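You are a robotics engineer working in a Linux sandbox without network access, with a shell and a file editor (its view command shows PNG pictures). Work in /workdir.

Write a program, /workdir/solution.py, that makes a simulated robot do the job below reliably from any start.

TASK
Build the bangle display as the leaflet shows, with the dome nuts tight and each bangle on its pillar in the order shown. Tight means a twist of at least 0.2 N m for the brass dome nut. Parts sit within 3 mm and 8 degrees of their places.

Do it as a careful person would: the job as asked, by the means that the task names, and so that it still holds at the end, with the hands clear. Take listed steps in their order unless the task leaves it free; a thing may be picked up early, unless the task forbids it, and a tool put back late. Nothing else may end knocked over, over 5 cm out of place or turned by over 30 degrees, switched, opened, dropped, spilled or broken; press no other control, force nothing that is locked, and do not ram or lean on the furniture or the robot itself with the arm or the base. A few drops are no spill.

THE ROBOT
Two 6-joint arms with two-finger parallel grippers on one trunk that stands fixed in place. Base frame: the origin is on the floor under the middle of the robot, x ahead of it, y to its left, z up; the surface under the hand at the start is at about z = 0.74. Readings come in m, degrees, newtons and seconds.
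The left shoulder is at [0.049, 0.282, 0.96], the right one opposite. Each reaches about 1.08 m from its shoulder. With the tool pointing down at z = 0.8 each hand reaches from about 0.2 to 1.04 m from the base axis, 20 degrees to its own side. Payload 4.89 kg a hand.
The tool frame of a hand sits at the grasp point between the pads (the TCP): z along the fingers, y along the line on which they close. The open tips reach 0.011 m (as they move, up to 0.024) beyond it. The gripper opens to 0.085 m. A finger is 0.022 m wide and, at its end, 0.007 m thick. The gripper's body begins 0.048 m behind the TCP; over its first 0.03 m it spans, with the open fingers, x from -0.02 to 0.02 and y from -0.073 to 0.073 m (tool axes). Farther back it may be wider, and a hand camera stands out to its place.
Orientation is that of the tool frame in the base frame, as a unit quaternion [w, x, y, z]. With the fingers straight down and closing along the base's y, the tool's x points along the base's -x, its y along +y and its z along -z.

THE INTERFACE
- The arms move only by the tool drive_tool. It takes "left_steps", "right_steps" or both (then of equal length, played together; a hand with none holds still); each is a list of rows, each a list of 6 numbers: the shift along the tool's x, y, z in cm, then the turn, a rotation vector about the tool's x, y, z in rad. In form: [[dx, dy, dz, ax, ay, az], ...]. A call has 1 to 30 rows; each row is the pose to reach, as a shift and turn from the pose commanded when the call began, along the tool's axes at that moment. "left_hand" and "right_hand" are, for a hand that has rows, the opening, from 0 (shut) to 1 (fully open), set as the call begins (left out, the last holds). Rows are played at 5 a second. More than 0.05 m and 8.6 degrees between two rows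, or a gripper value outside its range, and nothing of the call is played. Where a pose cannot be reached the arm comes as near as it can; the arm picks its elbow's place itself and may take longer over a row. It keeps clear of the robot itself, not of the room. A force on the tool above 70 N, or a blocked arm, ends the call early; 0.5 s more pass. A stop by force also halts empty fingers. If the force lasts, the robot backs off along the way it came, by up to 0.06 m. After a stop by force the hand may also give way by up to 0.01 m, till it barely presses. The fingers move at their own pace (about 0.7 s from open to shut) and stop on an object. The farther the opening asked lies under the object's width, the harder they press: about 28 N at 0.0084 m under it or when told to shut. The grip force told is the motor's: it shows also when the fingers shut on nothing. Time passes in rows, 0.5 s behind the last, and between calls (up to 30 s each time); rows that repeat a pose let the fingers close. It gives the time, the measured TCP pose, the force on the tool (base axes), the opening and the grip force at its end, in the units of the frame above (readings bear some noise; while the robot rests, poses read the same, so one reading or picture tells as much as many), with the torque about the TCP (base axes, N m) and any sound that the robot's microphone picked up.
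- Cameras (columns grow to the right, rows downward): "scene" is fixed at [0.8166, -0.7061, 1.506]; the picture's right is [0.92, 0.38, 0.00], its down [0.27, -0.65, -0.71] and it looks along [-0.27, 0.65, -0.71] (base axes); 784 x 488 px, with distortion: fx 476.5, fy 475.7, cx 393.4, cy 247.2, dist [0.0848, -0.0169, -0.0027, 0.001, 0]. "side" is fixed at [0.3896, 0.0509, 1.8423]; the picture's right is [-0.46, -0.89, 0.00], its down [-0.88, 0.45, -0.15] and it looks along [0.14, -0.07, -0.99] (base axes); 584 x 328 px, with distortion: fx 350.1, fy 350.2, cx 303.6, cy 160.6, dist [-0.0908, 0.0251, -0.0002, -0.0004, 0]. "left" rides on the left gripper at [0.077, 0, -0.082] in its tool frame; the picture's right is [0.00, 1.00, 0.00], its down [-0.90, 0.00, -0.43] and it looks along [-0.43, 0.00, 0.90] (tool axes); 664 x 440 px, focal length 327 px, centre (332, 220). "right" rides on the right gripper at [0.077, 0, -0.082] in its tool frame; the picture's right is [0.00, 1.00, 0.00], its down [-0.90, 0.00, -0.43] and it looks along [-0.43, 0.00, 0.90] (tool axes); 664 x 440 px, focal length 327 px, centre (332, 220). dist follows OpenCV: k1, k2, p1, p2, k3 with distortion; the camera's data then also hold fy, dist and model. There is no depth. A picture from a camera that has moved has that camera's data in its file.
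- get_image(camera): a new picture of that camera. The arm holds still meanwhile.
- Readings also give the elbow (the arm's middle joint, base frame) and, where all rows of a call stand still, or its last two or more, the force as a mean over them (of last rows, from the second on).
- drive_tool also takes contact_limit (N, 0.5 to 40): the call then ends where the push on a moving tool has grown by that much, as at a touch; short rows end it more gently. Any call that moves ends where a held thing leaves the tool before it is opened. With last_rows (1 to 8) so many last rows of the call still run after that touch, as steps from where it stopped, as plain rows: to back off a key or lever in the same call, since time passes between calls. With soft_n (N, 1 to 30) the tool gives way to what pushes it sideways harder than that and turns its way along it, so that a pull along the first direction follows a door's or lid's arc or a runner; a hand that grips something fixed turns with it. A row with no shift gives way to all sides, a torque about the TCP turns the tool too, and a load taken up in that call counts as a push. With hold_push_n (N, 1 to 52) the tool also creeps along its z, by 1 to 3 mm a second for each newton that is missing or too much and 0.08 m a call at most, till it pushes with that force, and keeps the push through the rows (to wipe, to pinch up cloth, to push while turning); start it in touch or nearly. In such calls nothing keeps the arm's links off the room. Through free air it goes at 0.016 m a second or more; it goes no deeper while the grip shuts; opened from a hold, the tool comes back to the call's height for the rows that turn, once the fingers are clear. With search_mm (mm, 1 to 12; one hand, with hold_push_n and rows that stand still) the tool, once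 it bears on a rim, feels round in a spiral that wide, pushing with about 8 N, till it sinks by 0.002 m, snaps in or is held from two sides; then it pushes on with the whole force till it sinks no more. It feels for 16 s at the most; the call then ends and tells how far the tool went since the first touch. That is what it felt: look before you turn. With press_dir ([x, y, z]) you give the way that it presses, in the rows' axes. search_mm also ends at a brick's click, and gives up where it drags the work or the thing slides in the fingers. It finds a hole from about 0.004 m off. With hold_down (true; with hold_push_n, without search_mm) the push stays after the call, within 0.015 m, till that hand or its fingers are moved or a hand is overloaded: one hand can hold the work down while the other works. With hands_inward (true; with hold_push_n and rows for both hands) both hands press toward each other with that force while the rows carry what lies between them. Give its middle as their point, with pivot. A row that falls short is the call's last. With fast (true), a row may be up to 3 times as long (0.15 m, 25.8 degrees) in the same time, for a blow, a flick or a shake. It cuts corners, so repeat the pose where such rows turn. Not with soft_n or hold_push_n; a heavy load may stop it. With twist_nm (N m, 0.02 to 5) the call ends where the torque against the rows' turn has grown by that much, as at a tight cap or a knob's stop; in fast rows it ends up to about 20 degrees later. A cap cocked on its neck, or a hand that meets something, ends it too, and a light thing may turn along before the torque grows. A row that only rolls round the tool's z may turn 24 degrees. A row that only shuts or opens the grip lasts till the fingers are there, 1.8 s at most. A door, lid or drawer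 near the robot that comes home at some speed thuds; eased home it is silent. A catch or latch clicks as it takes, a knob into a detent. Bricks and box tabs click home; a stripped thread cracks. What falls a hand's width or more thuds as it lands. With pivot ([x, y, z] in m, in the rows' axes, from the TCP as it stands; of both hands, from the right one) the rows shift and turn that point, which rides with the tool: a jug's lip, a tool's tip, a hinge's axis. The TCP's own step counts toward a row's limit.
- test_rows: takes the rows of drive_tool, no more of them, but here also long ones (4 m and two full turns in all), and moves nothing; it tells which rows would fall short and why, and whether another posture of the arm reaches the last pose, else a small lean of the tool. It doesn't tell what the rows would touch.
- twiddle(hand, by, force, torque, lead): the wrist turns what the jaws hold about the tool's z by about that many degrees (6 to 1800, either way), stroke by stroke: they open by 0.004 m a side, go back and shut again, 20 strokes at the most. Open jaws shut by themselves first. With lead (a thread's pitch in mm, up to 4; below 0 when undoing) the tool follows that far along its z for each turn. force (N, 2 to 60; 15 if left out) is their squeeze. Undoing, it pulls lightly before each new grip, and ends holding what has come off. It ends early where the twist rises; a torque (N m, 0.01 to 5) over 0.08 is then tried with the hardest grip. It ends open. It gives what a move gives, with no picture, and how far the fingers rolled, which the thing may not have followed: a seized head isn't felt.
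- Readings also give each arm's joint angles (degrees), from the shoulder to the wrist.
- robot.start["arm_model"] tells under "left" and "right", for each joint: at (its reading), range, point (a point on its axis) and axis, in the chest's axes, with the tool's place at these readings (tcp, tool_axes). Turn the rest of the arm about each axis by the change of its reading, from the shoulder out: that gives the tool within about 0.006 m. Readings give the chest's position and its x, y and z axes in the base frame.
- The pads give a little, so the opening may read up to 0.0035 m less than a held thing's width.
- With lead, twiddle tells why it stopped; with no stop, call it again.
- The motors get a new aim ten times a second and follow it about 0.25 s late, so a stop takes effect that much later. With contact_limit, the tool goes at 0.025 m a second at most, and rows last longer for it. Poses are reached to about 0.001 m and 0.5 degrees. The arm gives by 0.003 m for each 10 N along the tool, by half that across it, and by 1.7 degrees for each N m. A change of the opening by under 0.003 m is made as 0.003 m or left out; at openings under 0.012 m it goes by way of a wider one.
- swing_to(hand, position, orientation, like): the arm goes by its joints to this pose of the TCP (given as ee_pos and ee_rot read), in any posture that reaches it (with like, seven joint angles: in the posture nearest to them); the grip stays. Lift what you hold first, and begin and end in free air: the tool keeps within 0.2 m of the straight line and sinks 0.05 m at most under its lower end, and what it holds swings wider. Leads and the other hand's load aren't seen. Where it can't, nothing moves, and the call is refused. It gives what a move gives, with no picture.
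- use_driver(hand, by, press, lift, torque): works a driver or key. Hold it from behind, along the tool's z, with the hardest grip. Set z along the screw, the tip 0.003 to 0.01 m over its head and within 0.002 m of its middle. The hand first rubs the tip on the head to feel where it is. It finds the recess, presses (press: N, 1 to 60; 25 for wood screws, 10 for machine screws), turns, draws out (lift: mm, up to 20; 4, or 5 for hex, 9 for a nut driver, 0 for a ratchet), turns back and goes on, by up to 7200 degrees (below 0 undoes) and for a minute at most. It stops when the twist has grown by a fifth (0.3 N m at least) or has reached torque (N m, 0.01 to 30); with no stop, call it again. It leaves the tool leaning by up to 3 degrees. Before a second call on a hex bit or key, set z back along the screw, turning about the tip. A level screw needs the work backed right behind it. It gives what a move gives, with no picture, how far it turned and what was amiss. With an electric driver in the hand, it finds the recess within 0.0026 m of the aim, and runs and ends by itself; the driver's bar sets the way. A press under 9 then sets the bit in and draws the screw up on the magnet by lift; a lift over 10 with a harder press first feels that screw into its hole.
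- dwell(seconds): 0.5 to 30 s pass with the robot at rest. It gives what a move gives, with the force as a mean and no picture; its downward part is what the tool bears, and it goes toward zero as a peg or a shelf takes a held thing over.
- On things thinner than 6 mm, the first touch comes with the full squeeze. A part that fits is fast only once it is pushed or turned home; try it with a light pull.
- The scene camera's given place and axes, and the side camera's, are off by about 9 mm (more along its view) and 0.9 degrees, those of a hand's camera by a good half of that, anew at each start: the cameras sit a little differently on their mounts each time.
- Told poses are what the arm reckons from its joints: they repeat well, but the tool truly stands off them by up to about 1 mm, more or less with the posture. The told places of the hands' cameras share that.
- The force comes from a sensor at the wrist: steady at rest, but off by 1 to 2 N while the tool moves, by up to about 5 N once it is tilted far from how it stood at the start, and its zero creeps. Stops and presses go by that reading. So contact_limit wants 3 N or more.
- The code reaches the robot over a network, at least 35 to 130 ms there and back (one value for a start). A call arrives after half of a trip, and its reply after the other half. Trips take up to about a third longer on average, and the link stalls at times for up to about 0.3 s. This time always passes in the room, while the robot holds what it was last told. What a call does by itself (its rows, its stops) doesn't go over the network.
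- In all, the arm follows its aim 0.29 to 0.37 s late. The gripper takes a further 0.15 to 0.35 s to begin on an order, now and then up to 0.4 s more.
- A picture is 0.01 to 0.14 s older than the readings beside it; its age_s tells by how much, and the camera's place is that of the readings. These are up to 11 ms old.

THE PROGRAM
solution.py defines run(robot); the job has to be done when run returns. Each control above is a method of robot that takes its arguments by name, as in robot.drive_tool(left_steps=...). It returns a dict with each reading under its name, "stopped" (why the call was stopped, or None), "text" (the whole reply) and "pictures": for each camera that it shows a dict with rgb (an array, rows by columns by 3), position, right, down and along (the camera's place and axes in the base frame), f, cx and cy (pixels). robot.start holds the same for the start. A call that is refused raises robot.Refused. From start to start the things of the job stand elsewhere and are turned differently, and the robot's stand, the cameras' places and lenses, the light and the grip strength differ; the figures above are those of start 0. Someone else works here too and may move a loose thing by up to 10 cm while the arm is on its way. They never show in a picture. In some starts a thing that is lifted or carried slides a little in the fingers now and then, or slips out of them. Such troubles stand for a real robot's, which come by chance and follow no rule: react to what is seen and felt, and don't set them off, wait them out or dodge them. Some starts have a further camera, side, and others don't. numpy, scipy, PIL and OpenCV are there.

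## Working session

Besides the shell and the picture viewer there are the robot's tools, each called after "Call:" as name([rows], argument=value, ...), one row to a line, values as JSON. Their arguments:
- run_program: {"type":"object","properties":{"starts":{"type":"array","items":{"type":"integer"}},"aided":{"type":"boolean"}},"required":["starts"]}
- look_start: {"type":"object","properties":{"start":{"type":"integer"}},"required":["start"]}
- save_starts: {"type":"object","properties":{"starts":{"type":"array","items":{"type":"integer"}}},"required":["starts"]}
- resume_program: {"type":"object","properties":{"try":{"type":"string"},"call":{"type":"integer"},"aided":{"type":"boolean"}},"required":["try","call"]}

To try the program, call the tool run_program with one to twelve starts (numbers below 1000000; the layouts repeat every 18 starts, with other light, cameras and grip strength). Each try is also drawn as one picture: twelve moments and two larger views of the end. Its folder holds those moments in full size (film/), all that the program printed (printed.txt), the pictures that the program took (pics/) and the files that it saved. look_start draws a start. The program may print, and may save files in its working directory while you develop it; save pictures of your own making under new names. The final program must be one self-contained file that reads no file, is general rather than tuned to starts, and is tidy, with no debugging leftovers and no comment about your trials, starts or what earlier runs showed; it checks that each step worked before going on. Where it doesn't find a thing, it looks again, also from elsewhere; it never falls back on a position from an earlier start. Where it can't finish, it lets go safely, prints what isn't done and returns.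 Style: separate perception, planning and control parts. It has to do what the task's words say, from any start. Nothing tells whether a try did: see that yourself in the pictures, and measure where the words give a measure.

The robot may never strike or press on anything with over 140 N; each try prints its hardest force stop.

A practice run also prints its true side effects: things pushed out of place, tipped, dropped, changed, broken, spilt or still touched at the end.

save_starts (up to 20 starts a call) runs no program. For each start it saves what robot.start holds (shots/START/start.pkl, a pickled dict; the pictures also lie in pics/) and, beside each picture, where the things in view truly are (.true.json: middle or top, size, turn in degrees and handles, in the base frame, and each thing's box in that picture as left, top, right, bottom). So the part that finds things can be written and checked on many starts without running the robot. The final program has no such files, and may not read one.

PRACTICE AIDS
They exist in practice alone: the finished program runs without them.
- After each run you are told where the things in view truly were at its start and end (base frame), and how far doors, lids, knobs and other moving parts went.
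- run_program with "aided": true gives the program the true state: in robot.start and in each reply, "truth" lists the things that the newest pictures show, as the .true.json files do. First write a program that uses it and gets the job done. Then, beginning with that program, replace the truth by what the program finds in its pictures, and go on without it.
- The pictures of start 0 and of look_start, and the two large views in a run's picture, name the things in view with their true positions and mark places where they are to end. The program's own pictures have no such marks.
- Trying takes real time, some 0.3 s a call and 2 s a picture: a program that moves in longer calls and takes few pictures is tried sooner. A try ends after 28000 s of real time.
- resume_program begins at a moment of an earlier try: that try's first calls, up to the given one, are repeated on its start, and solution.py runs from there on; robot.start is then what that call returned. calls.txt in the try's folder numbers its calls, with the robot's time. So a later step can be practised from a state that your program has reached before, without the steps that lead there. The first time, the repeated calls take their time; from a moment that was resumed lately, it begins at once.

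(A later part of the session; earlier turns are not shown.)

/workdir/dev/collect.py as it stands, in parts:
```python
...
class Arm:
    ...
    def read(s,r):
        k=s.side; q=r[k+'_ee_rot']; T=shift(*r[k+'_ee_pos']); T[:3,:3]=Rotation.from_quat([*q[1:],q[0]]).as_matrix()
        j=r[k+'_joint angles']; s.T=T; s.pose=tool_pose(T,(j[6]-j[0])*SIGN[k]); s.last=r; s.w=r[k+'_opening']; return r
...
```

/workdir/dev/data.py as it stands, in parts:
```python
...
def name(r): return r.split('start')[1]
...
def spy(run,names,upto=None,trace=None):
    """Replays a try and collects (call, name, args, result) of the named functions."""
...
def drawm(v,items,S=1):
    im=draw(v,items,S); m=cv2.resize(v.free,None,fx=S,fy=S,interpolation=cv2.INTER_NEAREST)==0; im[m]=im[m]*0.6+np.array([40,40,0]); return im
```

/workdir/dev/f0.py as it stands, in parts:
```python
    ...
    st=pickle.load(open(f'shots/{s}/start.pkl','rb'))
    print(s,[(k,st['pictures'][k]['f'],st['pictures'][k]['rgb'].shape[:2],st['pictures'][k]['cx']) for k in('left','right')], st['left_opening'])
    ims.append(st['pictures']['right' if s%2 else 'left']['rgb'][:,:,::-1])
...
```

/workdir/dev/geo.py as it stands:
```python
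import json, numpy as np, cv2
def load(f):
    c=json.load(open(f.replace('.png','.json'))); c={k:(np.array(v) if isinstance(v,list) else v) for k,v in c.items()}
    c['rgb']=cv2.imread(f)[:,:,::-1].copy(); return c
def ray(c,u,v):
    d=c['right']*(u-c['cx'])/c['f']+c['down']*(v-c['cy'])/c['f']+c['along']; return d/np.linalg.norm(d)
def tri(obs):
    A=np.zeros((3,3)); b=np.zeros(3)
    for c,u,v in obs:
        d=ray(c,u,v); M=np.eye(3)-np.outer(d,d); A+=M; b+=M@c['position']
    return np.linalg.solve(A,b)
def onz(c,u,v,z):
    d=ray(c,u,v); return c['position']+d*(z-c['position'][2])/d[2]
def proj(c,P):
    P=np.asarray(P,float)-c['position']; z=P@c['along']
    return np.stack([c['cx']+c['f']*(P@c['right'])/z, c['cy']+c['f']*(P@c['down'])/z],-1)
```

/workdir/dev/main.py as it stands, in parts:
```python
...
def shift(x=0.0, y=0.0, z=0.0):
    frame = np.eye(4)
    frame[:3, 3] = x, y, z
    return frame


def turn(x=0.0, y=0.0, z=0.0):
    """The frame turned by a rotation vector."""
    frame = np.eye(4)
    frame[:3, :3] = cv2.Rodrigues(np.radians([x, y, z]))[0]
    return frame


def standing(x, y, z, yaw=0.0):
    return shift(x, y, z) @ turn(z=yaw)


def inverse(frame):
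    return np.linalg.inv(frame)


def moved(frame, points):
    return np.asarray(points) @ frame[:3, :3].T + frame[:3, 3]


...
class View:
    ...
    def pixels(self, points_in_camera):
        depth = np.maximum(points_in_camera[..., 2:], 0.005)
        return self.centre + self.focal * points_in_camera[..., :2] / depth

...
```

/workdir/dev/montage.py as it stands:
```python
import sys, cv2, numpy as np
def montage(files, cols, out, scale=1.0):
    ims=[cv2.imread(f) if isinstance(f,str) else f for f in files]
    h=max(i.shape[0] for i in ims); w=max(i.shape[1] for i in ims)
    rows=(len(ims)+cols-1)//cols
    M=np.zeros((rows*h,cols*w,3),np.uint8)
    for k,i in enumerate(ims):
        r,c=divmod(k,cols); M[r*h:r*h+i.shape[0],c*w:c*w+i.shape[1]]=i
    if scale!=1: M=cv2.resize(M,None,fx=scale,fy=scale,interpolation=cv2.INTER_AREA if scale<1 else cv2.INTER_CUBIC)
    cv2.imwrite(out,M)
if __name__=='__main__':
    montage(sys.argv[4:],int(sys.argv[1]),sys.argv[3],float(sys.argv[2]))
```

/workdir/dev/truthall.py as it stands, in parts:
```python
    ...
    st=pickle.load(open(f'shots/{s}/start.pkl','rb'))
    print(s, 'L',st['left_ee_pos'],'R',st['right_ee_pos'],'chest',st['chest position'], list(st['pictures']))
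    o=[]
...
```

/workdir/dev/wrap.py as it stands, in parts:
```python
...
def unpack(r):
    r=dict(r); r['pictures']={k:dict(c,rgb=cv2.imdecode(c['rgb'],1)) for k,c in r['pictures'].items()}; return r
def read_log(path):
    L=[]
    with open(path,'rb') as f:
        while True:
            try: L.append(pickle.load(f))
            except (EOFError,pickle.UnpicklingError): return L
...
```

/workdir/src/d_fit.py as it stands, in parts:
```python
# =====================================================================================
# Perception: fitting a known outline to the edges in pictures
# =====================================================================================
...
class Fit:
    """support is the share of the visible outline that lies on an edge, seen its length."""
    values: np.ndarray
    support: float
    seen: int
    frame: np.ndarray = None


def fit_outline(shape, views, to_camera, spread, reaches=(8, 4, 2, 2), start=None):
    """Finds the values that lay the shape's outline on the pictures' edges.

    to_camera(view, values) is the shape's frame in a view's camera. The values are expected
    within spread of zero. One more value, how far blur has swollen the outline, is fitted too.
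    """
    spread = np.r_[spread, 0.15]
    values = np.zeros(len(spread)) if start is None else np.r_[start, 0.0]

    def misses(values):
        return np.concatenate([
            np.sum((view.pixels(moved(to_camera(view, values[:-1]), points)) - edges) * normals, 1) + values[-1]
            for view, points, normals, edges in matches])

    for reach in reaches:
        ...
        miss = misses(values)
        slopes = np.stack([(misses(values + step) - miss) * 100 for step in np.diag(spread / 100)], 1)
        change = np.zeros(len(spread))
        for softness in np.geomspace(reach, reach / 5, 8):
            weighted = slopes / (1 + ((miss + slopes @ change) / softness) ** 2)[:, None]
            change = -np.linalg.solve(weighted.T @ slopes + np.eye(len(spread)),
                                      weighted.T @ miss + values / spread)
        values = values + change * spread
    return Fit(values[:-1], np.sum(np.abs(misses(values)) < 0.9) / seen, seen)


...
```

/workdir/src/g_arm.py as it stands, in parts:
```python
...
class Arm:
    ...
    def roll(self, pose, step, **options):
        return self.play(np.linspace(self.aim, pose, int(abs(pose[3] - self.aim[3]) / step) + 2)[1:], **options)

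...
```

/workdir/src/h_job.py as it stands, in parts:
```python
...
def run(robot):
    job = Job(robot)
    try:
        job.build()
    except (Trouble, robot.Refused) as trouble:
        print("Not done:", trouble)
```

```bash
cd /workdir && awk '/mount post/{f=1} f' runs/016_start3/trace.txt | cut -c1-170; echo; awk '/mount bangle blue/{f=1} f' runs/016_start8/trace.txt | cut -c1-170 | head -60
```

```text
 518 1044.8 === mount post None [-50.  46.   8.   0.]
 518 1044.8 plan right [ 874.6 -180.   880.    82.5    0.     0. ] [755.6 -30.2 882.   82.5   0.    0. ] 5.4 clutter 
 520 1048.0 cand post [([875.6, -169.0], 0.36), ([891.6, -225.0], 0.34)]
 520 1048.0   fit post sup 0.72/67 d [-0.52 -5.17  0.   -0.  ] [ 875.1 -174.1  746.    -0. ]
 520 1048.0 plan right [ 875.1 -174.1  880.    82.5    0.     0. ] [755.6 -30.2 882.   82.5   0.    0. ] 4.3 clutter 0
 522 1055.5   creep False [-0.2  0.3 -0.3] z 879.7 F [0.  0.5 1. ]
 523 1055.5   fit post sup 0.75/158 d [-0.59 -2.07  0.    0.  ] [ 874.5 -176.2  746.     0. ]
 525 1057.7   fingers 5.0 14.1 F [0.  0.4 0.4]
 527 1061.6   inhand sup 0.91/100 [-0.53  0.28  2.51  0.05  1.18  0.01]
 527 1061.6   fit base sup 0.92/483 d [0.21 0.04 0.   0.02] [709.6 -80.4 740.  -90. ]
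 529 1063.4   inhand sup 0.91/99 [-1.27  0.09  1.07  0.04  0.57  0.01]
 529 1063.4   fit base sup 0.88/474 d [-0.2  -0.06  0.   -0.03] [709.6 -80.2 740.  -90. ]
 535 1071.3   centre [-0.14  0.01  0.17]
 536 1072.9   creep False [0.3 0.5 2.5] z 896.1 F [-1.2 -0.1  4.6]
 537 1074.1   creep True [-0.5 -0.2  5.7] z 896.3 F [-0.2  0.   1. ]
 539 1075.6   inhand sup 0.89/101 [-0.93  0.05  0.55 -0.1   0.83  0.01]
 539 1075.6   fit base sup 0.92/478 d [0.06 0.02 0.   0.01] [709.6 -80.3 740.  -90. ]
 541 1077.3   inhand sup 0.87/102 [-0.23 -0.02  0.16 -0.03  0.05  0.01]
 541 1077.3   fit base sup 0.86/480 d [-0.13 -0.11  0.    0.04] [709.5 -80.1 740.  -89.9]
 542 1078.9   centre [-0.22  0.18  0.86]
 543 1080.6   creep False [-0.   0.4  2.4] z 896.3 F [-0.6 -0.2  5.2]
 544 1081.5   creep False [0.3 0.4 5.4] z 896.3 F [-1.  -0.3  9.8]
 545 1083.5   creep False [0.4 0.1 2.1] z 885.0 F [-0.5 -0.2 14.6]
 546 1085.2   fingers 30.0 29.4 F [-0.1 -0.2  0.4]
 549 1088.3   fit post sup 0.59/70 d [-1.47  0.73  1.05 -0.  ] [756.2 -28.6 749.1 -89.9]
 549 1088.3 seated True
 549 1088.3 === mount post None [50. 46.  8.  0.]
 549 1088.3 plan right [ 886.3 -232.9  880.    82.5    0.     0. ] [ 755.5 -130.1  882.    82.6    0.     0. ] 5.2 clutter 
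 551 1091.6 cand post [([885.3, -231.9], 0.41)]
 551 1091.6   fit post sup 0.92/65 d [ 0.38 -0.63 -0.    0.  ] [ 885.6 -232.6  746.     0. ]
 551 1091.6 plan right [ 885.6 -232.6  880.    82.5    0.     0. ] [ 755.5 -130.1  882.    82.6    0.     0. ] 4.2 clutter 7
 553 1099.1   creep False [ 0.4  0.4 -0.9] z 879.1 F [0.1 0.3 0.7]
 554 1099.1   fit post sup 0.91/160 d [ 0.02  0.03 -0.    0.  ] [ 885.7 -232.5  746.     0. ]
 555 1100.6   fingers 5.0 14.1 F [0.  0.4 0.4]
 557 1104.2   inhand sup 0.93/97 [-2.4   0.11 -0.06 -0.2   0.3   0.01]
 557 1104.2   fit base sup 0.91/448 d [ 0.17  0.19  0.   -0.06] [709.7 -80.3 740.  -90. ]
 559 1106.0   inhand sup 0.92/100 [-1.23  0.02  1.06 -0.02  0.86  0.01]
 559 1106.0   fit base sup 0.91/417 d [0.13 0.08 0.   0.  ] [709.7 -80.4 740.  -90. ]
 566 1115.1   centre [0.28 0.09 0.03]
 567 1116.9   creep True [ 0.6 -0.1  3.8] z 895.0 F [0.  0.1 0.6]
 569 1118.3   inhand sup 0.88/98 [-0.94  0.1   0.71  0.06  0.56  0.01]
 569 1118.3   fit base sup 0.92/422 d [-0.12 -0.23  0.    0.05] [709.5 -80.3 740.  -89.9]
 571 1120.1   inhand sup 0.87/100 [-0.79  0.05  0.56  0.05  0.17  0.01]
 571 1120.1   fit base sup 0.89/413 d [ 0.08 -0.05  0.   -0.04] [709.5 -80.4 740.  -90. ]
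 574 1124.3   centre [-0.06  0.24  0.28]
 575 1126.0   creep False [ 0.9 -0.2  3. ] z 895.2 F [-1.   0.5  6. ]
 576 1127.2   creep True [ 0.3 -0.1  5.5] z 894.7 F [ 0.   0.5 -0.2]
 578 1128.6   inhand sup 0.87/90 [-0.86  0.07 -0.18  0.18  0.78 -0.01]
 578 1128.6   fit base sup 0.91/417 d [-0.06 -0.02  0.   -0.  ] [709.4 -80.3 740.  -90. ]
 583 1135.2   centre [-0.02  0.04 -0.19]
 584 1136.9   creep False [ 0.4 -0.1  2.7] z 894.5 F [-0.7  0.3  5.2]
 585 1138.1   creep True [ 0.7 -0.1  5.4] z 894.2 F [0.  1.1 0.2]
 590 1144.6   centre [-0.2   0.13  0.01]
 591 1146.3   creep False [ 0.3 -0.1  2.2] z 894.2 F [-0.9  0.4  4.6]
 592 1147.1   creep False [0.5 0.  5.2] z 894.2 F [-1.1  0.3 10.2]
 593 1149.2   creep False [ 0.3 -0.1  1.1] z 882.1 F [-0.5  0.1 13. ]
 594 1150.9   fingers 30.0 29.4 F [-0.4  0.2  0.6]
 597 1154.0   fit post sup 0.63/67 d [-3.02  0.02 -0.23  0.  ] [ 755.5 -127.3  747.8  -90. ]
 597 1154.0 seated True
 597 1154.0 === mount header sign None [  0.  46. 157.   0.]
 597 1154.0 plan left [859.5  44.  780.4 -72.7   0.    0. ] [755.4 -80.3 937.4 -90.    0.    0. ] 6.5 clutter 
 600 1165.1 cand header sign [([859.0, 45.5], 0.87)]
 600 1165.1   fit header sign sup 1.00/208 d [ 1.62  0.11 -0.   -0.61] [859.6  44.  740.  -72.6]
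 600 1165.1 plan left [859.6  44.  780.4 -72.6   0.    0. ] [755.4 -80.3 937.4 -90.    0.    0. ] 5.0 clutter 0
 602 1172.2   creep False [ 0.2  0.2 -0.5] z 779.9 F [ 1.  -0.2  0.9]
 603 1172.2   fit header sign sup 0.90/278 d [-0.13 -0.   -0.   -0.07] [859.5  44.1 740.  -72.7]
 604 1173.8   fingers 9.0 17.9 F [ 1.1 -0.5  1.6]
 606 1177.9   inhand sup 0.95/168 [-0.24 -0.21  0.6  -0.03  0.16  0.11]
 606 1177.9   fit base sup 0.95/320 d [ 0.19  0.65 -0.    0.01] [710.1 -80.5 740.  -90. ]
 608 1179.6   inhand sup 0.97/143 [-0.05 -0.04 -0.11  0.   -0.14  0.04]
 608 1179.6   fit base sup 0.93/323 d [ 0.29 -0.12  0.    0.  ] [710.  -80.8 740.  -90. ]
 608 1179.6   centre [-0.1  -0.12  0.66]
 609 1181.5   creep False [-0.1 -0.1 -0.5] z 945.9 F [ 0.2 -0.6 -0.1]
 610 1182.4   creep False [-0.4 -0.3 -0.1] z 943.3 F [ 0.7 -0.9 -0.3]
 611 1184.1   creep False [-0.4 -0.1  0. ] z 935.4 F [ 0.8  0.1 -0.3]
 612 1185.4 !! None ['heard=thud']
 612 1185.4   fingers 34.0 34.6 F [1.  0.1 0.6]
 614 1187.0   fit header sign sup 0.40/216 d [ 1.43 -2.42  4.92 -1.25] [753.6 -82.2 901.9 -91.2]
 614 1187.0 seated True

 433  879.3 === mount bangle blue [ 100.  -16.   22. -115.]
 433  879.3 plan left [813.8 314.9 758.4  38.5   0.    0. ] [ 742.5 -130.   805.4 -153.2    0.     0. ] 7.6 clutter 
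 436  890.5 cand bangle [([813.8, 314.9], 0.74)]
 436  890.5   fit bangle sup 0.85/195 d [0.14 0.11 0.   0.  ] [813.9 315.  740.    0. ]
 436  890.5   clasp -16.0
 436  890.5 plan left [813.9 315.  758.4  36.5   0.    0. ] [ 742.5 -130.   805.4 -153.2    0.     0. ] 6.5 clutter 50
 438  898.2   creep False [ 0.2 -0.2 -0.6] z 757.8 F [-0.4  0.7 -0.3]
 439  898.2   fit bangle sup 0.64/284 d [-0.03  0.4   0.    0.  ] [814.  315.4 740.  -16. ]
 440  900.5   fingers 59.0 67.7 F [-0.5  0.7 -0.3]
 443  909.0   inhand sup 0.49/222 [-1.5   0.4  -4.42 -0.34 10.13  0.03]
 443  909.0   clasp -160.0
 443  909.0   fit base sup 0.80/598 d [ 0.04 -0.64  0.    0.01] [759.1 -30.2 740.  -90.7]
 445  915.1   inhand sup 0.68/219 [ 0.87 -0.03 -1.88 -0.14 -0.51  0.02]
 445  915.1   clasp 164.0
 445  915.1   fit base sup 0.71/563 d [ 0.09  1.21  0.   -0.01] [760.3 -30.3 740.  -90.7]
 447  921.4   inhand sup 0.92/173 [ 1.71 -0.61 -8.24  0.3  -9.11 -0.03]
 447  921.4   clasp 0.0
 447  921.4   fit base sup 0.70/637 d [-0.27 -1.47  0.01  0.09] [758.8 -30.1 740.  -90.6]
 449  923.5   inhand sup 0.89/171 [ 0.18 -0.23 -0.43  0.86 -0.24  0.02]
 449  923.5   clasp 0.0
 449  923.5   fit base sup 0.77/624 d [ 0.23  0.52  0.   -0.06] [759.3 -30.3 740.  -90.6]
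 451  925.2   inhand sup 0.92/170 [ 0.1  -0.01 -0.11  0.12  0.13  0.01]
 451  925.2   clasp 0.0
 451  925.2   fit base sup 0.79/625 d [-0.12 -0.14  0.   -0.  ] [759.2 -30.2 740.  -90.6]
 454  929.3   centre [-0.2   0.19  0.  ]
 455  931.1   creep False [0.1 0.1 0.2] z 843.3 F [-0.3  1.1 -0.9]
 456  934.2   creep False [0.4 0.1 2.1] z 797.2 F [-1.1  1.4  2.6]
 457  935.5   creep True [ 0.3 -0.  10.2] z 797.3 F [-0.5  0.8  0.1]
 459  937.2   inhand sup 0.89/170 [-0.04  0.01  0.05  0.   -0.04  0.  ]
 459  937.2   clasp 0.0
 459  937.2   fit base sup 0.74/615 d [ 0.02 -0.    0.   -0.05] [759.2 -30.2 740.  -90.7]
 465  945.3   centre [ 0.26 -0.03 -0.45]
 466  947.0   creep False [ 0.2 -0.4 -0.3] z 844.0 F [ 0.   0.4 -1. ]
 467  950.3   creep False [0.2 0.2 1. ] z 797.3 F [0.5 1.2 1.1]
 468  951.6   creep True [0.2 0.3 9. ] z 797.3 F [0.  0.9 0.7]
 470  953.3   inhand sup 0.91/148 [-0.07  0.02 -3.65 -0.05 -0.14  0.01]
 470  953.3   clasp 0.0
 470  953.3   fit base sup 0.74/598 d [0.01 0.12 0.   0.  ] [759.3 -30.2 740.  -90.7]
 472  955.1   inhand sup 0.91/148 [-0.01  0.01  0.02 -0.01 -0.    0.02]
 472  955.1   clasp 0.0
 472  955.1   fit base sup 0.75/614 d [-0.   -0.26  0.    0.08] [759.1 -30.2 740.  -90.6]
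 473  956.6   centre [-0.02 -0.21 -0.13]
 474  958.3   creep False [-0.2  0.7 -0.6] z 839.4 F [0.2 0.2 0.1]
 475  961.6   creep True [-0.1  0.3  5.4] z 797.4 F [-0.5  1.7  1.1]
 483  972.5   centre [-0.22  0.09 -0.43]
 484  974.2   creep False [ 0.   0.2 -0.2] z 840.1 F [ 0.   1.  -0.6]
 485  977.5   creep True [0.5 0.  5. ] z 797.3 F [-0.8  1.   0.5]
 487  980.5   centre [-0.02  0.32  0.08]
 488  982.2   creep False [-0.2  0.1 -0.2] z 839.7 F [ 0.   1.2 -0.1]
 489  985.4   creep True [0.1 0.1 5.4] z 797.3 F [-1.1  1.7  0.6]
 492  989.8   centre [-0.02  0.02  0.58]
 493  991.5   creep False [-0.1  0.4 -0. ] z 839.5 F [ 0.5  0.6 -0.7]
 494  994.6   creep True [0.3 0.5 5.6] z 797.1 F [-0.8  2.1  0.3]
 502 1005.5   centre [ 0.18 -0.51 -0.32]
 503 1007.2   creep False [ 0.  -0.7  0.2] z 840.3 F [ 0.5  1.4 -0.8]
 504 1010.5   creep True [ 0.9 -0.4  5.2] z 797.3 F [-0.4  0.9  0.1]
 506 1013.5   centre [0.18 0.15 0.48]
 507 1015.2   creep False [-0.1 -0.1 -0. ] z 839.4 F [ 0.2  1.4 -0.1]
 508 1018.6   creep True [0.2 0.1 6. ] z 797.4 F [0.6 1.1 0.3]
 510 1021.6   centre [-0.12 -0.25 -0.22]
```

```bash
cd /workdir && cat > dev/t.py <<'F'
from data import *
L=wrap.read_log('/workdir/runs/016_start8/log.pkl')
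for n in (439,443,445,447,459,470):
    r=L[n][2]; print(n,L[n][0],r['left_ee_pos'],r['left_opening'])
    for t in r['truth']:
        if 'blue' in t['name'] : print('   ',t)
print([ (t['name']) for t in L[443][2]['truth']])
for n in range(440,448):
    print(n,L[n][0],L[n][2]['text'][:600].replace('\n',' | '))
F
python3 dev/t.py; ls runs/016_start8 runs/016_start8/pics | head -30
```

```text
runs/016_start8:
calls.txt
film
film.png
log.pkl
pics
printed.txt
solution.py
trace.txt

runs/016_start8/pics:
000_left.json
000_left.png
000_right.json
000_right.png
000_scene.json
000_scene.png
000_side.json
000_side.png
004_left.json
004_left.png
006_left.json
006_left.png
009_left.json
009_left.png
011_left.json
011_left.png
014_left.json
014_left.png
016_left.jsonTraceback (most recent call last):
  File "/workdir/dev/t.py", line 4, in <module>
    r=L[n][2]; print(n,L[n][0],r['left_ee_pos'],r['left_opening'])
                               ~^^^^^^^^^^^^^^^
KeyError: 'left_ee_pos'
```

```bash
cd /workdir && cat > dev/t.py <<'F'
from data import *
L=wrap.read_log('/workdir/runs/016_start8/log.pkl')
print(L[439][2].keys())
for n in (439,443,445,447,459,470):
    r=L[n][2]; print(n,L[n][0],L[n-1][2]['left_ee_pos'],L[n-1][2]['left_opening'])
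    for t in r['truth']:
        if 'blue' in t['name'] : print('   ',t)
print([ (t['name']) for t in L[443][2]['truth']])
for n in range(440,448):
    print(n,L[n][0],L[n][2]['text'][:500].replace('\n',' | '))
ims=[wrap.unpack(L[n][2])['pictures']['left']['rgb'] for n in (439,443,445,447)]
cv2.imwrite('v/a.png',np.vstack([np.hstack(ims[:2]),np.hstack(ims[2:])])[:,:,::-1])
F
python3 dev/t.py
```

```text
dict_keys(['stopped', 'text', 'taken', 'truth', 'pictures'])
439 get_image [0.8141, 0.3148, 0.7572] 0.0819
    {'name': 'blue display bangle', 'centre': [0.813, 0.315, 0.745], 'size': [0.068, 0.068, 0.011], 'yaw': -16.0, 'tilt': 0, 'foot_top_z': [0.74, 0.751]}
443 get_image [0.7426, -0.1304, 0.8788] 0.0665
    {'name': 'blue display bangle', 'centre': [0.743, -0.13, 0.88], 'size': [0.068, 0.068, 0.011], 'yaw': 151.0, 'tilt': 0, 'foot_top_z': [0.875, 0.886]}
445 get_image [0.7396, -0.1308, 0.8746] 0.0665
    {'name': 'blue display bangle', 'centre': [0.739, -0.131, 0.876], 'size': [0.068, 0.068, 0.011], 'yaw': -50.0, 'tilt': 10, 'foot_top_z': [0.862, 0.89]}
447 get_image [0.7443, -0.1292, 0.8731] 0.0665
    {'name': 'blue display bangle', 'centre': [0.745, -0.129, 0.874], 'size': [0.068, 0.068, 0.011], 'yaw': 147.0, 'tilt': 9, 'foot_top_z': [0.861, 0.887]}
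459 get_image [0.7411, -0.1302, 0.8528] 0.0665
    {'name': 'blue display bangle', 'centre': [0.742, -0.13, 0.854], 'size': [0.068, 0.068, 0.011], 'yaw': 146.0, 'tilt': 1, 'foot_top_z': [0.848, 0.86]}
470 get_image [0.7411, -0.1307, 0.8534] 0.0665
    {'name': 'blue display bangle', 'centre': [0.742, -0.13, 0.859], 'size': [0.068, 0.068, 0.011], 'yaw': 147.0, 'tilt': 1, 'foot_top_z': [0.852, 0.865]}
['oak display base', 'cream velvet pillar', 'cream velvet pillar', 'cream velvet pillar', 'black display bangle', 'tan display bangle', 'red display bangle', 'brown studded display bangle', 'pink glitter display bangle', 'silver glitter display bangle', 'blue display bangle', 'green display bangle', 'purple display bangle', 'black sign post', 'black sign post', 'header sign']
440 drive_tool time: 900.5 | left_ee_pos: [0.8141, 0.3148, 0.7573] | left_ee_rot: [0.001, -0.313, 0.95, 0.0] | left_ft_force: [-0.5, 0.7, -0.3] | left_mean force: [-0.31, 0.68, -0.17] | left_ft_torque: [-0.08, -0.06, 0.02] | left_opening: 0.0677 | left_grip_force: 29.0 | left_joint angles: [-2.2, 51.0, 0.0, 74.6, 125.7, 90.0, 34.3] | left_elbow: [0.3901, 0.4259, 1.2269] | right_ee_pos: [0.4178, -0.5778, 1.081] | right_ee_rot: [-0.003, 0.002, 1.0, 0.0] | right_ft_force: [-0.2, -0.5, 0.1] | right_mean force: [-0.26, -0.64, 0.16] | right_ft
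441 drive_tool time: 907.3 | left_ee_pos: [0.7435, -0.1241, 0.8886] | left_ee_rot: [0.001, 0.967, 0.255, -0.002] | left_ft_force: [0.4, 1.4, -0.5] | left_ft_torque: [-0.19, 0.08, -0.01] | left_opening: 0.0665 | left_grip_force: 26.5 | left_joint angles: [29.6, 61.3, 0.0, 33.5, 94.8, 89.8, -120.8] | left_elbow: [0.3812, 0.229, 1.1639] | right_ee_pos: [0.4177, -0.5779, 1.081] | right_ee_rot: [-0.002, 0.002, 1.0, 0.0] | right_ft_force: [-0.5, -0.6, 0.2] | right_ft_torque: [0.13, -0.08, -0.03] | right_opening: 0.0825 | right_grip_force: 0.0 | 
442 drive_tool time: 909.0 | left_ee_pos: [0.7426, -0.1304, 0.8788] | left_ee_rot: [0.001, 0.972, 0.233, -0.001] | left_ft_force: [-0.2, 0.8, -0.8] | left_ft_torque: [-0.12, -0.03, 0.02] | left_opening: 0.0665 | left_grip_force: 26.2 | left_joint angles: [30.0, 62.3, 0.0, 33.1, 95.3, 89.8, -122.9] | left_elbow: [0.382, 0.2261, 1.158] | right_ee_pos: [0.4178, -0.5778, 1.081] | right_ee_rot: [-0.003, 0.002, 1.0, 0.0] | right_ft_force: [-0.3, -0.5, 0.1] | right_ft_torque: [0.12, -0.06, -0.03] | right_opening: 0.0825 | right_grip_force: 0.0 | 
443 get_image taken
444 drive_tool time: 915.1 | left_ee_pos: [0.7396, -0.1308, 0.8746] | left_ee_rot: [0.089, -0.06, 0.994, 0.003] | left_ft_force: [-0.1, 0.5, -1.0] | left_ft_torque: [-0.05, -0.06, -0.01] | left_opening: 0.0665 | left_grip_force: 27.0 | left_joint angles: [31.9, 56.6, 0.0, 47.4, 112.1, 96.1, 38.4] | left_elbow: [0.357, 0.2261, 1.194] | right_ee_pos: [0.4178, -0.5778, 1.081] | right_ee_rot: [-0.002, 0.002, 1.0, 0.0] | right_ft_force: [-0.4, -0.7, 0.2] | right_ft_torque: [0.14, -0.06, -0.03] | right_opening: 0.0825 | right_grip_force: 0.0 | r
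445 get_image taken
446 drive_tool time: 921.4 | left_ee_pos: [0.7443, -0.1292, 0.8731] | left_ee_rot: [0.015, 0.976, 0.199, -0.081] | left_ft_force: [0.2, 0.7, -0.8] | left_ft_torque: [-0.11, 0.05, 0.01] | left_opening: 0.0665 | left_grip_force: 26.8 | left_joint angles: [28.0, 68.7, 0.0, 20.1, 82.7, 82.8, -129.3] | left_elbow: [0.4069, 0.2279, 1.1142] | right_ee_pos: [0.4178, -0.5778, 1.081] | right_ee_rot: [-0.003, 0.002, 1.0, 0.0] | right_ft_force: [-0.2, -0.6, -0.1] | right_ft_torque: [0.12, -0.04, -0.03] | right_opening: 0.0825 | right_grip_force: 0.0
447 get_image taken
```

View /workdir/v/a.png

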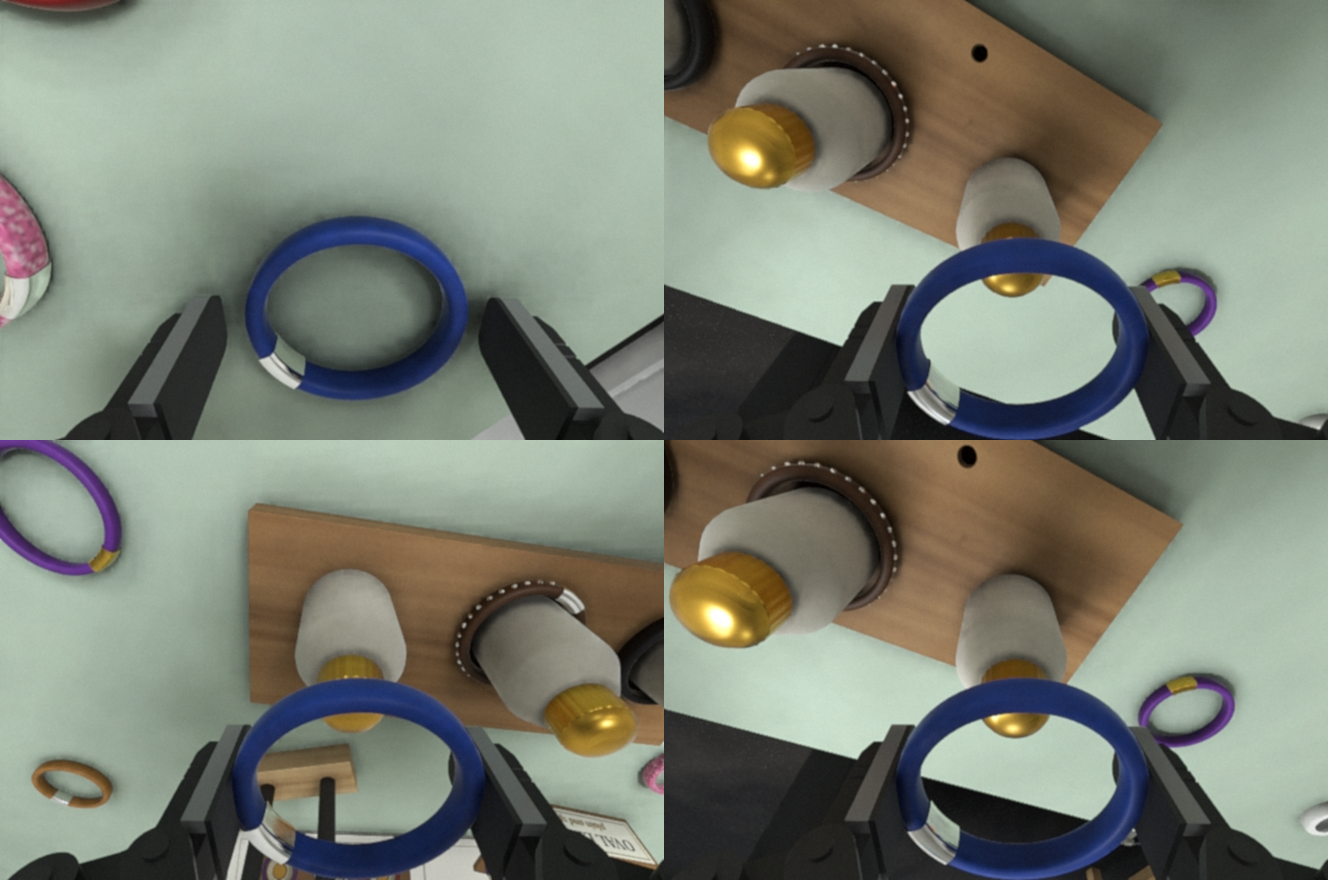

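```bash
cd /workdir && cat > dev/t.py <<'F'
from data import *
import pickle
got,M,R=spy('016_start3',['fit_in_hand','refine_standing'],560)
ims=[]
for n,nm,a,r in got:
    if n in (520,523) and a[0].name=='post': ims.append(drawm(a[1][0],[(a[0],r.frame)]))
    if n in (527,541) and nm=='fit_in_hand': ims.append(drawm(a[1],[(a[0],a[1].tool@r.frame)]))
cv2.imwrite('v/a.png',np.vstack([np.hstack(ims[:2]),np.hstack(ims[2:4])]))
L=wrap.read_log('/workdir/runs/016_start3/log.pkl')
for n in (520,523,527,529,539,541,549):
    print(n,L[n-1][2]['right_ee_pos'],[t for t in L[n][2]['truth'] if 'post' in t['name']])
F
python3 dev/t.py
```

```text
520 [0.8769, -0.1811, 0.9696] [{'name': 'black sign post', 'centre': [0.875, -0.18, 0.827], 'size': [0.014, 0.014, 0.163], 'yaw': -78.0, 'tilt': 0, 'foot_top_z': [0.746, 0.909]}, {'name': 'black sign post', 'centre': [0.887, -0.233, 0.827], 'size': [0.014, 0.014, 0.163], 'yaw': -78.0, 'tilt': 0, 'foot_top_z': [0.746, 0.909]}]
523 [0.8771, -0.1748, 0.8798] [{'name': 'black sign post', 'centre': [0.875, -0.18, 0.827], 'size': [0.014, 0.014, 0.163], 'yaw': -78.0, 'tilt': 0, 'foot_top_z': [0.746, 0.909]}, {'name': 'black sign post', 'centre': [0.887, -0.233, 0.827], 'size': [0.014, 0.014, 0.163], 'yaw': -78.0, 'tilt': 0, 'foot_top_z': [0.746, 0.909]}]
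527 [0.7574, -0.0313, 0.9107] [{'name': 'black sign post', 'centre': [0.756, -0.034, 0.858], 'size': [0.014, 0.014, 0.163], 'yaw': -78.0, 'tilt': 0, 'foot_top_z': [0.776, 0.939]}, {'name': 'black sign post', 'centre': [0.887, -0.233, 0.827], 'size': [0.014, 0.014, 0.163], 'yaw': -78.0, 'tilt': 0, 'foot_top_z': [0.746, 0.909]}]
529 [0.7578, -0.0321, 0.9022] [{'name': 'black sign post', 'centre': [0.757, -0.035, 0.849], 'size': [0.014, 0.014, 0.163], 'yaw': -78.0, 'tilt': 1, 'foot_top_z': [0.768, 0.931]}, {'name': 'black sign post', 'centre': [0.887, -0.233, 0.827], 'size': [0.014, 0.014, 0.163], 'yaw': -78.0, 'tilt': 0, 'foot_top_z': [0.746, 0.909]}]
539 [0.7578, -0.0312, 0.9035] [{'name': 'black sign post', 'centre': [0.757, -0.034, 0.851], 'size': [0.014, 0.014, 0.163], 'yaw': -78.0, 'tilt': 1, 'foot_top_z': [0.769, 0.932]}, {'name': 'black sign post', 'centre': [0.887, -0.233, 0.827], 'size': [0.014, 0.014, 0.163], 'yaw': -78.0, 'tilt': 0, 'foot_top_z': [0.746, 0.909]}]
541 [0.758, -0.0343, 0.9035] [{'name': 'black sign post', 'centre': [0.757, -0.035, 0.851], 'size': [0.014, 0.014, 0.163], 'yaw': -78.0, 'tilt': 2, 'foot_top_z': [0.769, 0.932]}, {'name': 'black sign post', 'centre': [0.887, -0.233, 0.827], 'size': [0.014, 0.014, 0.163], 'yaw': -78.0, 'tilt': 0, 'foot_top_z': [0.746, 0.909]}]
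549 [0.7576, -0.0357, 0.9724] [{'name': 'black sign post', 'centre': [0.843, -0.118, 0.747], 'size': [0.014, 0.014, 0.163], 'yaw': 179.0, 'tilt': 90, 'foot_top_z': [0.738, 0.756]}, {'name': 'black sign post', 'centre': [0.887, -0.233, 0.827], 'size': [0.014, 0.014, 0.163], 'yaw': -78.0, 'tilt': 0, 'foot_top_z': [0.746, 0.909]}]
```

View /workdir/v/a.png

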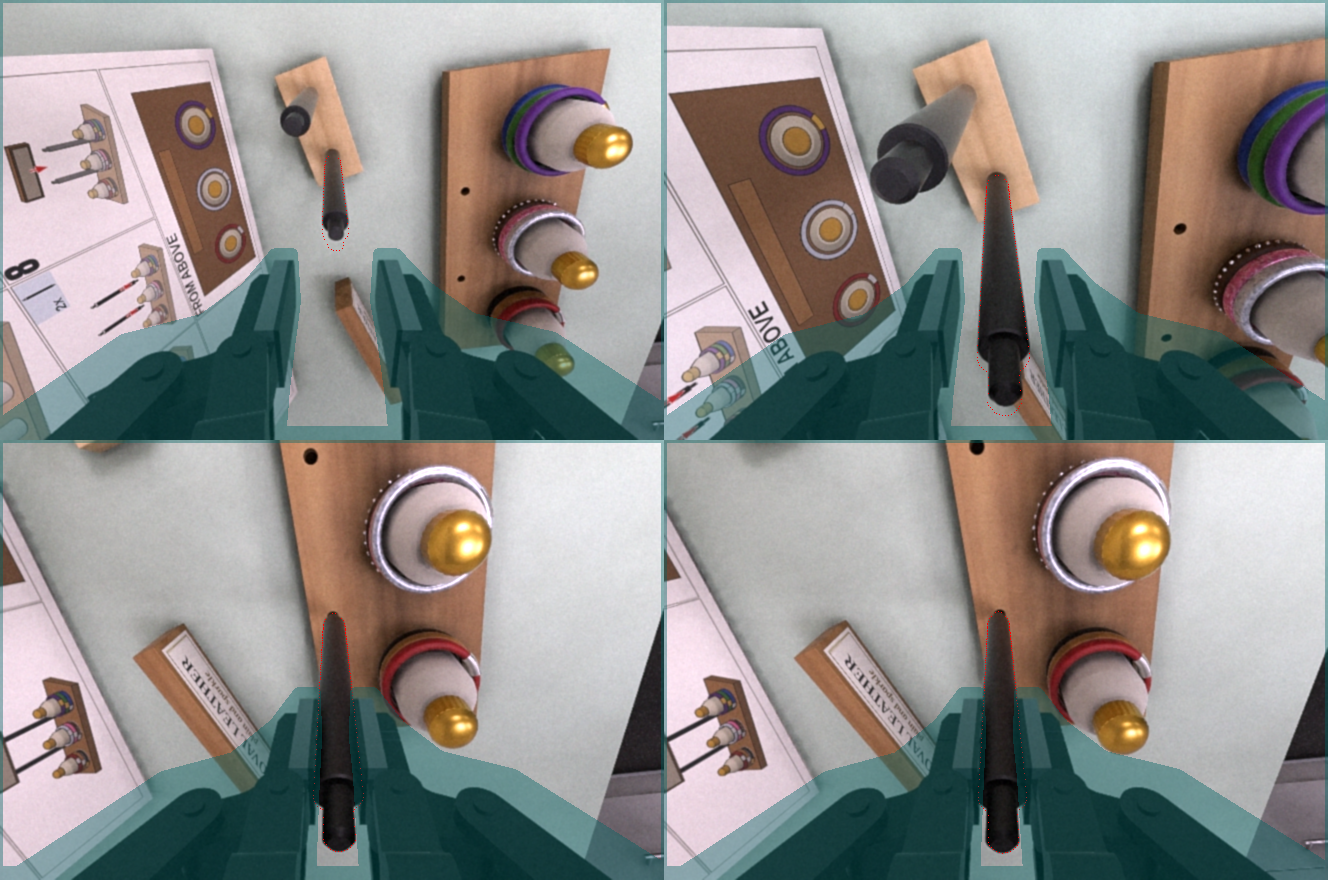

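```bash
cd /workdir && python3 - <<'F'
import re
p='src/d_fit.py'; s=open(p).read()
s=s.replace('''    """support is the share of the visible outline that lies on an edge, seen its length."""
    values: np.ndarray
    support: float
    seen: int
    frame: np.ndarray = None
''','''    """support is the share of the visible outline that lies on an edge, and seen is its length;
    swell is by how many pixels the picture shows the thing larger than it is."""
    values: np.ndarray
    support: float
    seen: int
    swell: float = 0.0
    frame: np.ndarray = None
''')
s=s.replace('''def fit_outline(shape, views, to_camera, spread, reaches=(8, 4, 2, 2), start=None):''','''def fit_outline(shape, views, to_camera, spread, reaches=(8, 4, 2, 2), start=None, swell=(0.0, 0.15)):''')
s=s.replace('''within spread of zero. One more value, how far blur has swollen the outline, is fitted too.''','''within spread of zero. The swell, given as expected value and spread, is fitted too.''')
s=s.replace('''spread = np.r_[spread, 0.15]''','''spread = np.r_[spread, swell[1]]''')
s=s.replace('''        return np.concatenate([
            np.sum((view.pixels(moved(to_camera(view, values[:-1]), points)) - edges) * normals, 1) + values[-1]
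''','''        return swell[0] + values[-1] + np.concatenate([
            np.sum((view.pixels(moved(to_camera(view, values[:-1]), points)) - edges) * normals, 1)
''')
s=s.replace('''np.sum(np.abs(misses(values)) < 0.9) / seen, seen)''','''np.sum(np.abs(misses(values)) < 0.9) / seen, seen, swell[0] + values[-1])''')
open(p,'w').write(s)
F
cat > dev/t.py <<'F'
from data import *
import multiprocessing as mp
def job(run):
    got,M,R=spy(run,['fit_in_hand','refine_standing'])
    L=wrap.read_log(f'/workdir/runs/{run}/log.pkl'); out=[]
    last=None
    for n,nm,a,r in got:
        if nm=='refine_standing' and a[0].name!='base': last=(n,a,r)
        if nm=='fit_in_hand' and last:
            sh=a[0]; v0=last[1][1][0]; F0=last[2].frame
            f0=M.fit_outline(sh,[v0],lambda v,x:M.inverse(v.camera)@F0@M.standing(*x),[.004,.004,1e-5,1e-3 if sh is not M.SIGN else 3],swell=(0,1))
            F0=F0@M.standing(*f0.values)
            # in hand at closing
            k=last[0]+1
            while L[k][0]!='drive_tool' or not any(x.endswith('_hand') for x in L[k][1]): k+=1
            side='left' if 'left_steps' in L[k][1] else 'right'
            told=M.shift(*L[k][2][side+'_ee_pos']); told[:3,:3]=M.Rotation.from_quat(np.roll(L[k][2][side+'_ee_rot'],-1)).as_matrix()
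            exp=M.inverse(v0.eye.datum@told)@F0
            v=a[1]; piv=M.shift(*M.moved(exp,a[3])); d=piv[:3,3]-M.moved(a[2],a[3])
            exp=M.shift(y=-piv[1,3])@exp; piv[1,3]=0
            fr=lambda x:piv@M.shift(*x[:3])@M.turn(*x[3:])@M.inverse(piv)@exp
            f1=M.fit_outline(sh,[v],lambda _,x:M.inverse(v.eye.mount)@fr(x),[.002,.0005,1e-5,.4,.01,.4],(10,6,3,2,2),swell=(0,1))
            f2=M.fit_outline(sh,[v],lambda _,x:M.inverse(v.eye.mount)@fr(x),[.003,.0005,.003,.4,.3,.4],(10,6,3,2,2),swell=(f0.swell,.15))
            out.append(f'{run[9:]} {n:3d} {sh.name[:6]:6s} close sw {f0.swell:5.2f} {f0.support:.2f} off {np.round(d*1e3,1)} | zfix sw {f1.swell:5.2f} {f1.support:.2f} x {f1.values[0]*1e3:4.1f} | free {f2.support:.2f} {np.round(f2.values[[0,2,4]]*[1e3,1e3,1],1)}')
            last=None
    return out
with mp.Pool(4) as p:
    for o in p.map(job,['016_start0','016_start3','016_start7','016_start8']): print('\n'.join(o))
F
nproc; time python3 dev/t.py
```

```text
2
Still running in the background as job /tmp/bash_jobs.1000/b0c571b97851 (pid 4400).
```

```bash
ps aux | grep t.py | head; cat /tmp/bash_jobs.1000/b0c571b97851/stdout /tmp/bash_jobs.1000/b0c571b97851/stderr; cat /workdir/runs/016_start0/printed.txt; uptime
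```

```text
agent     4546  4.1  0.0   4320   480 ?        S    19:35   0:00 grep t.py
2
the dome nut slipped out of the fingers
calls 605 t 1239.1 cpu 38
 19:35:56 up  5:42,  0 users,  load average: 4.24, 5.46, 3.62
```

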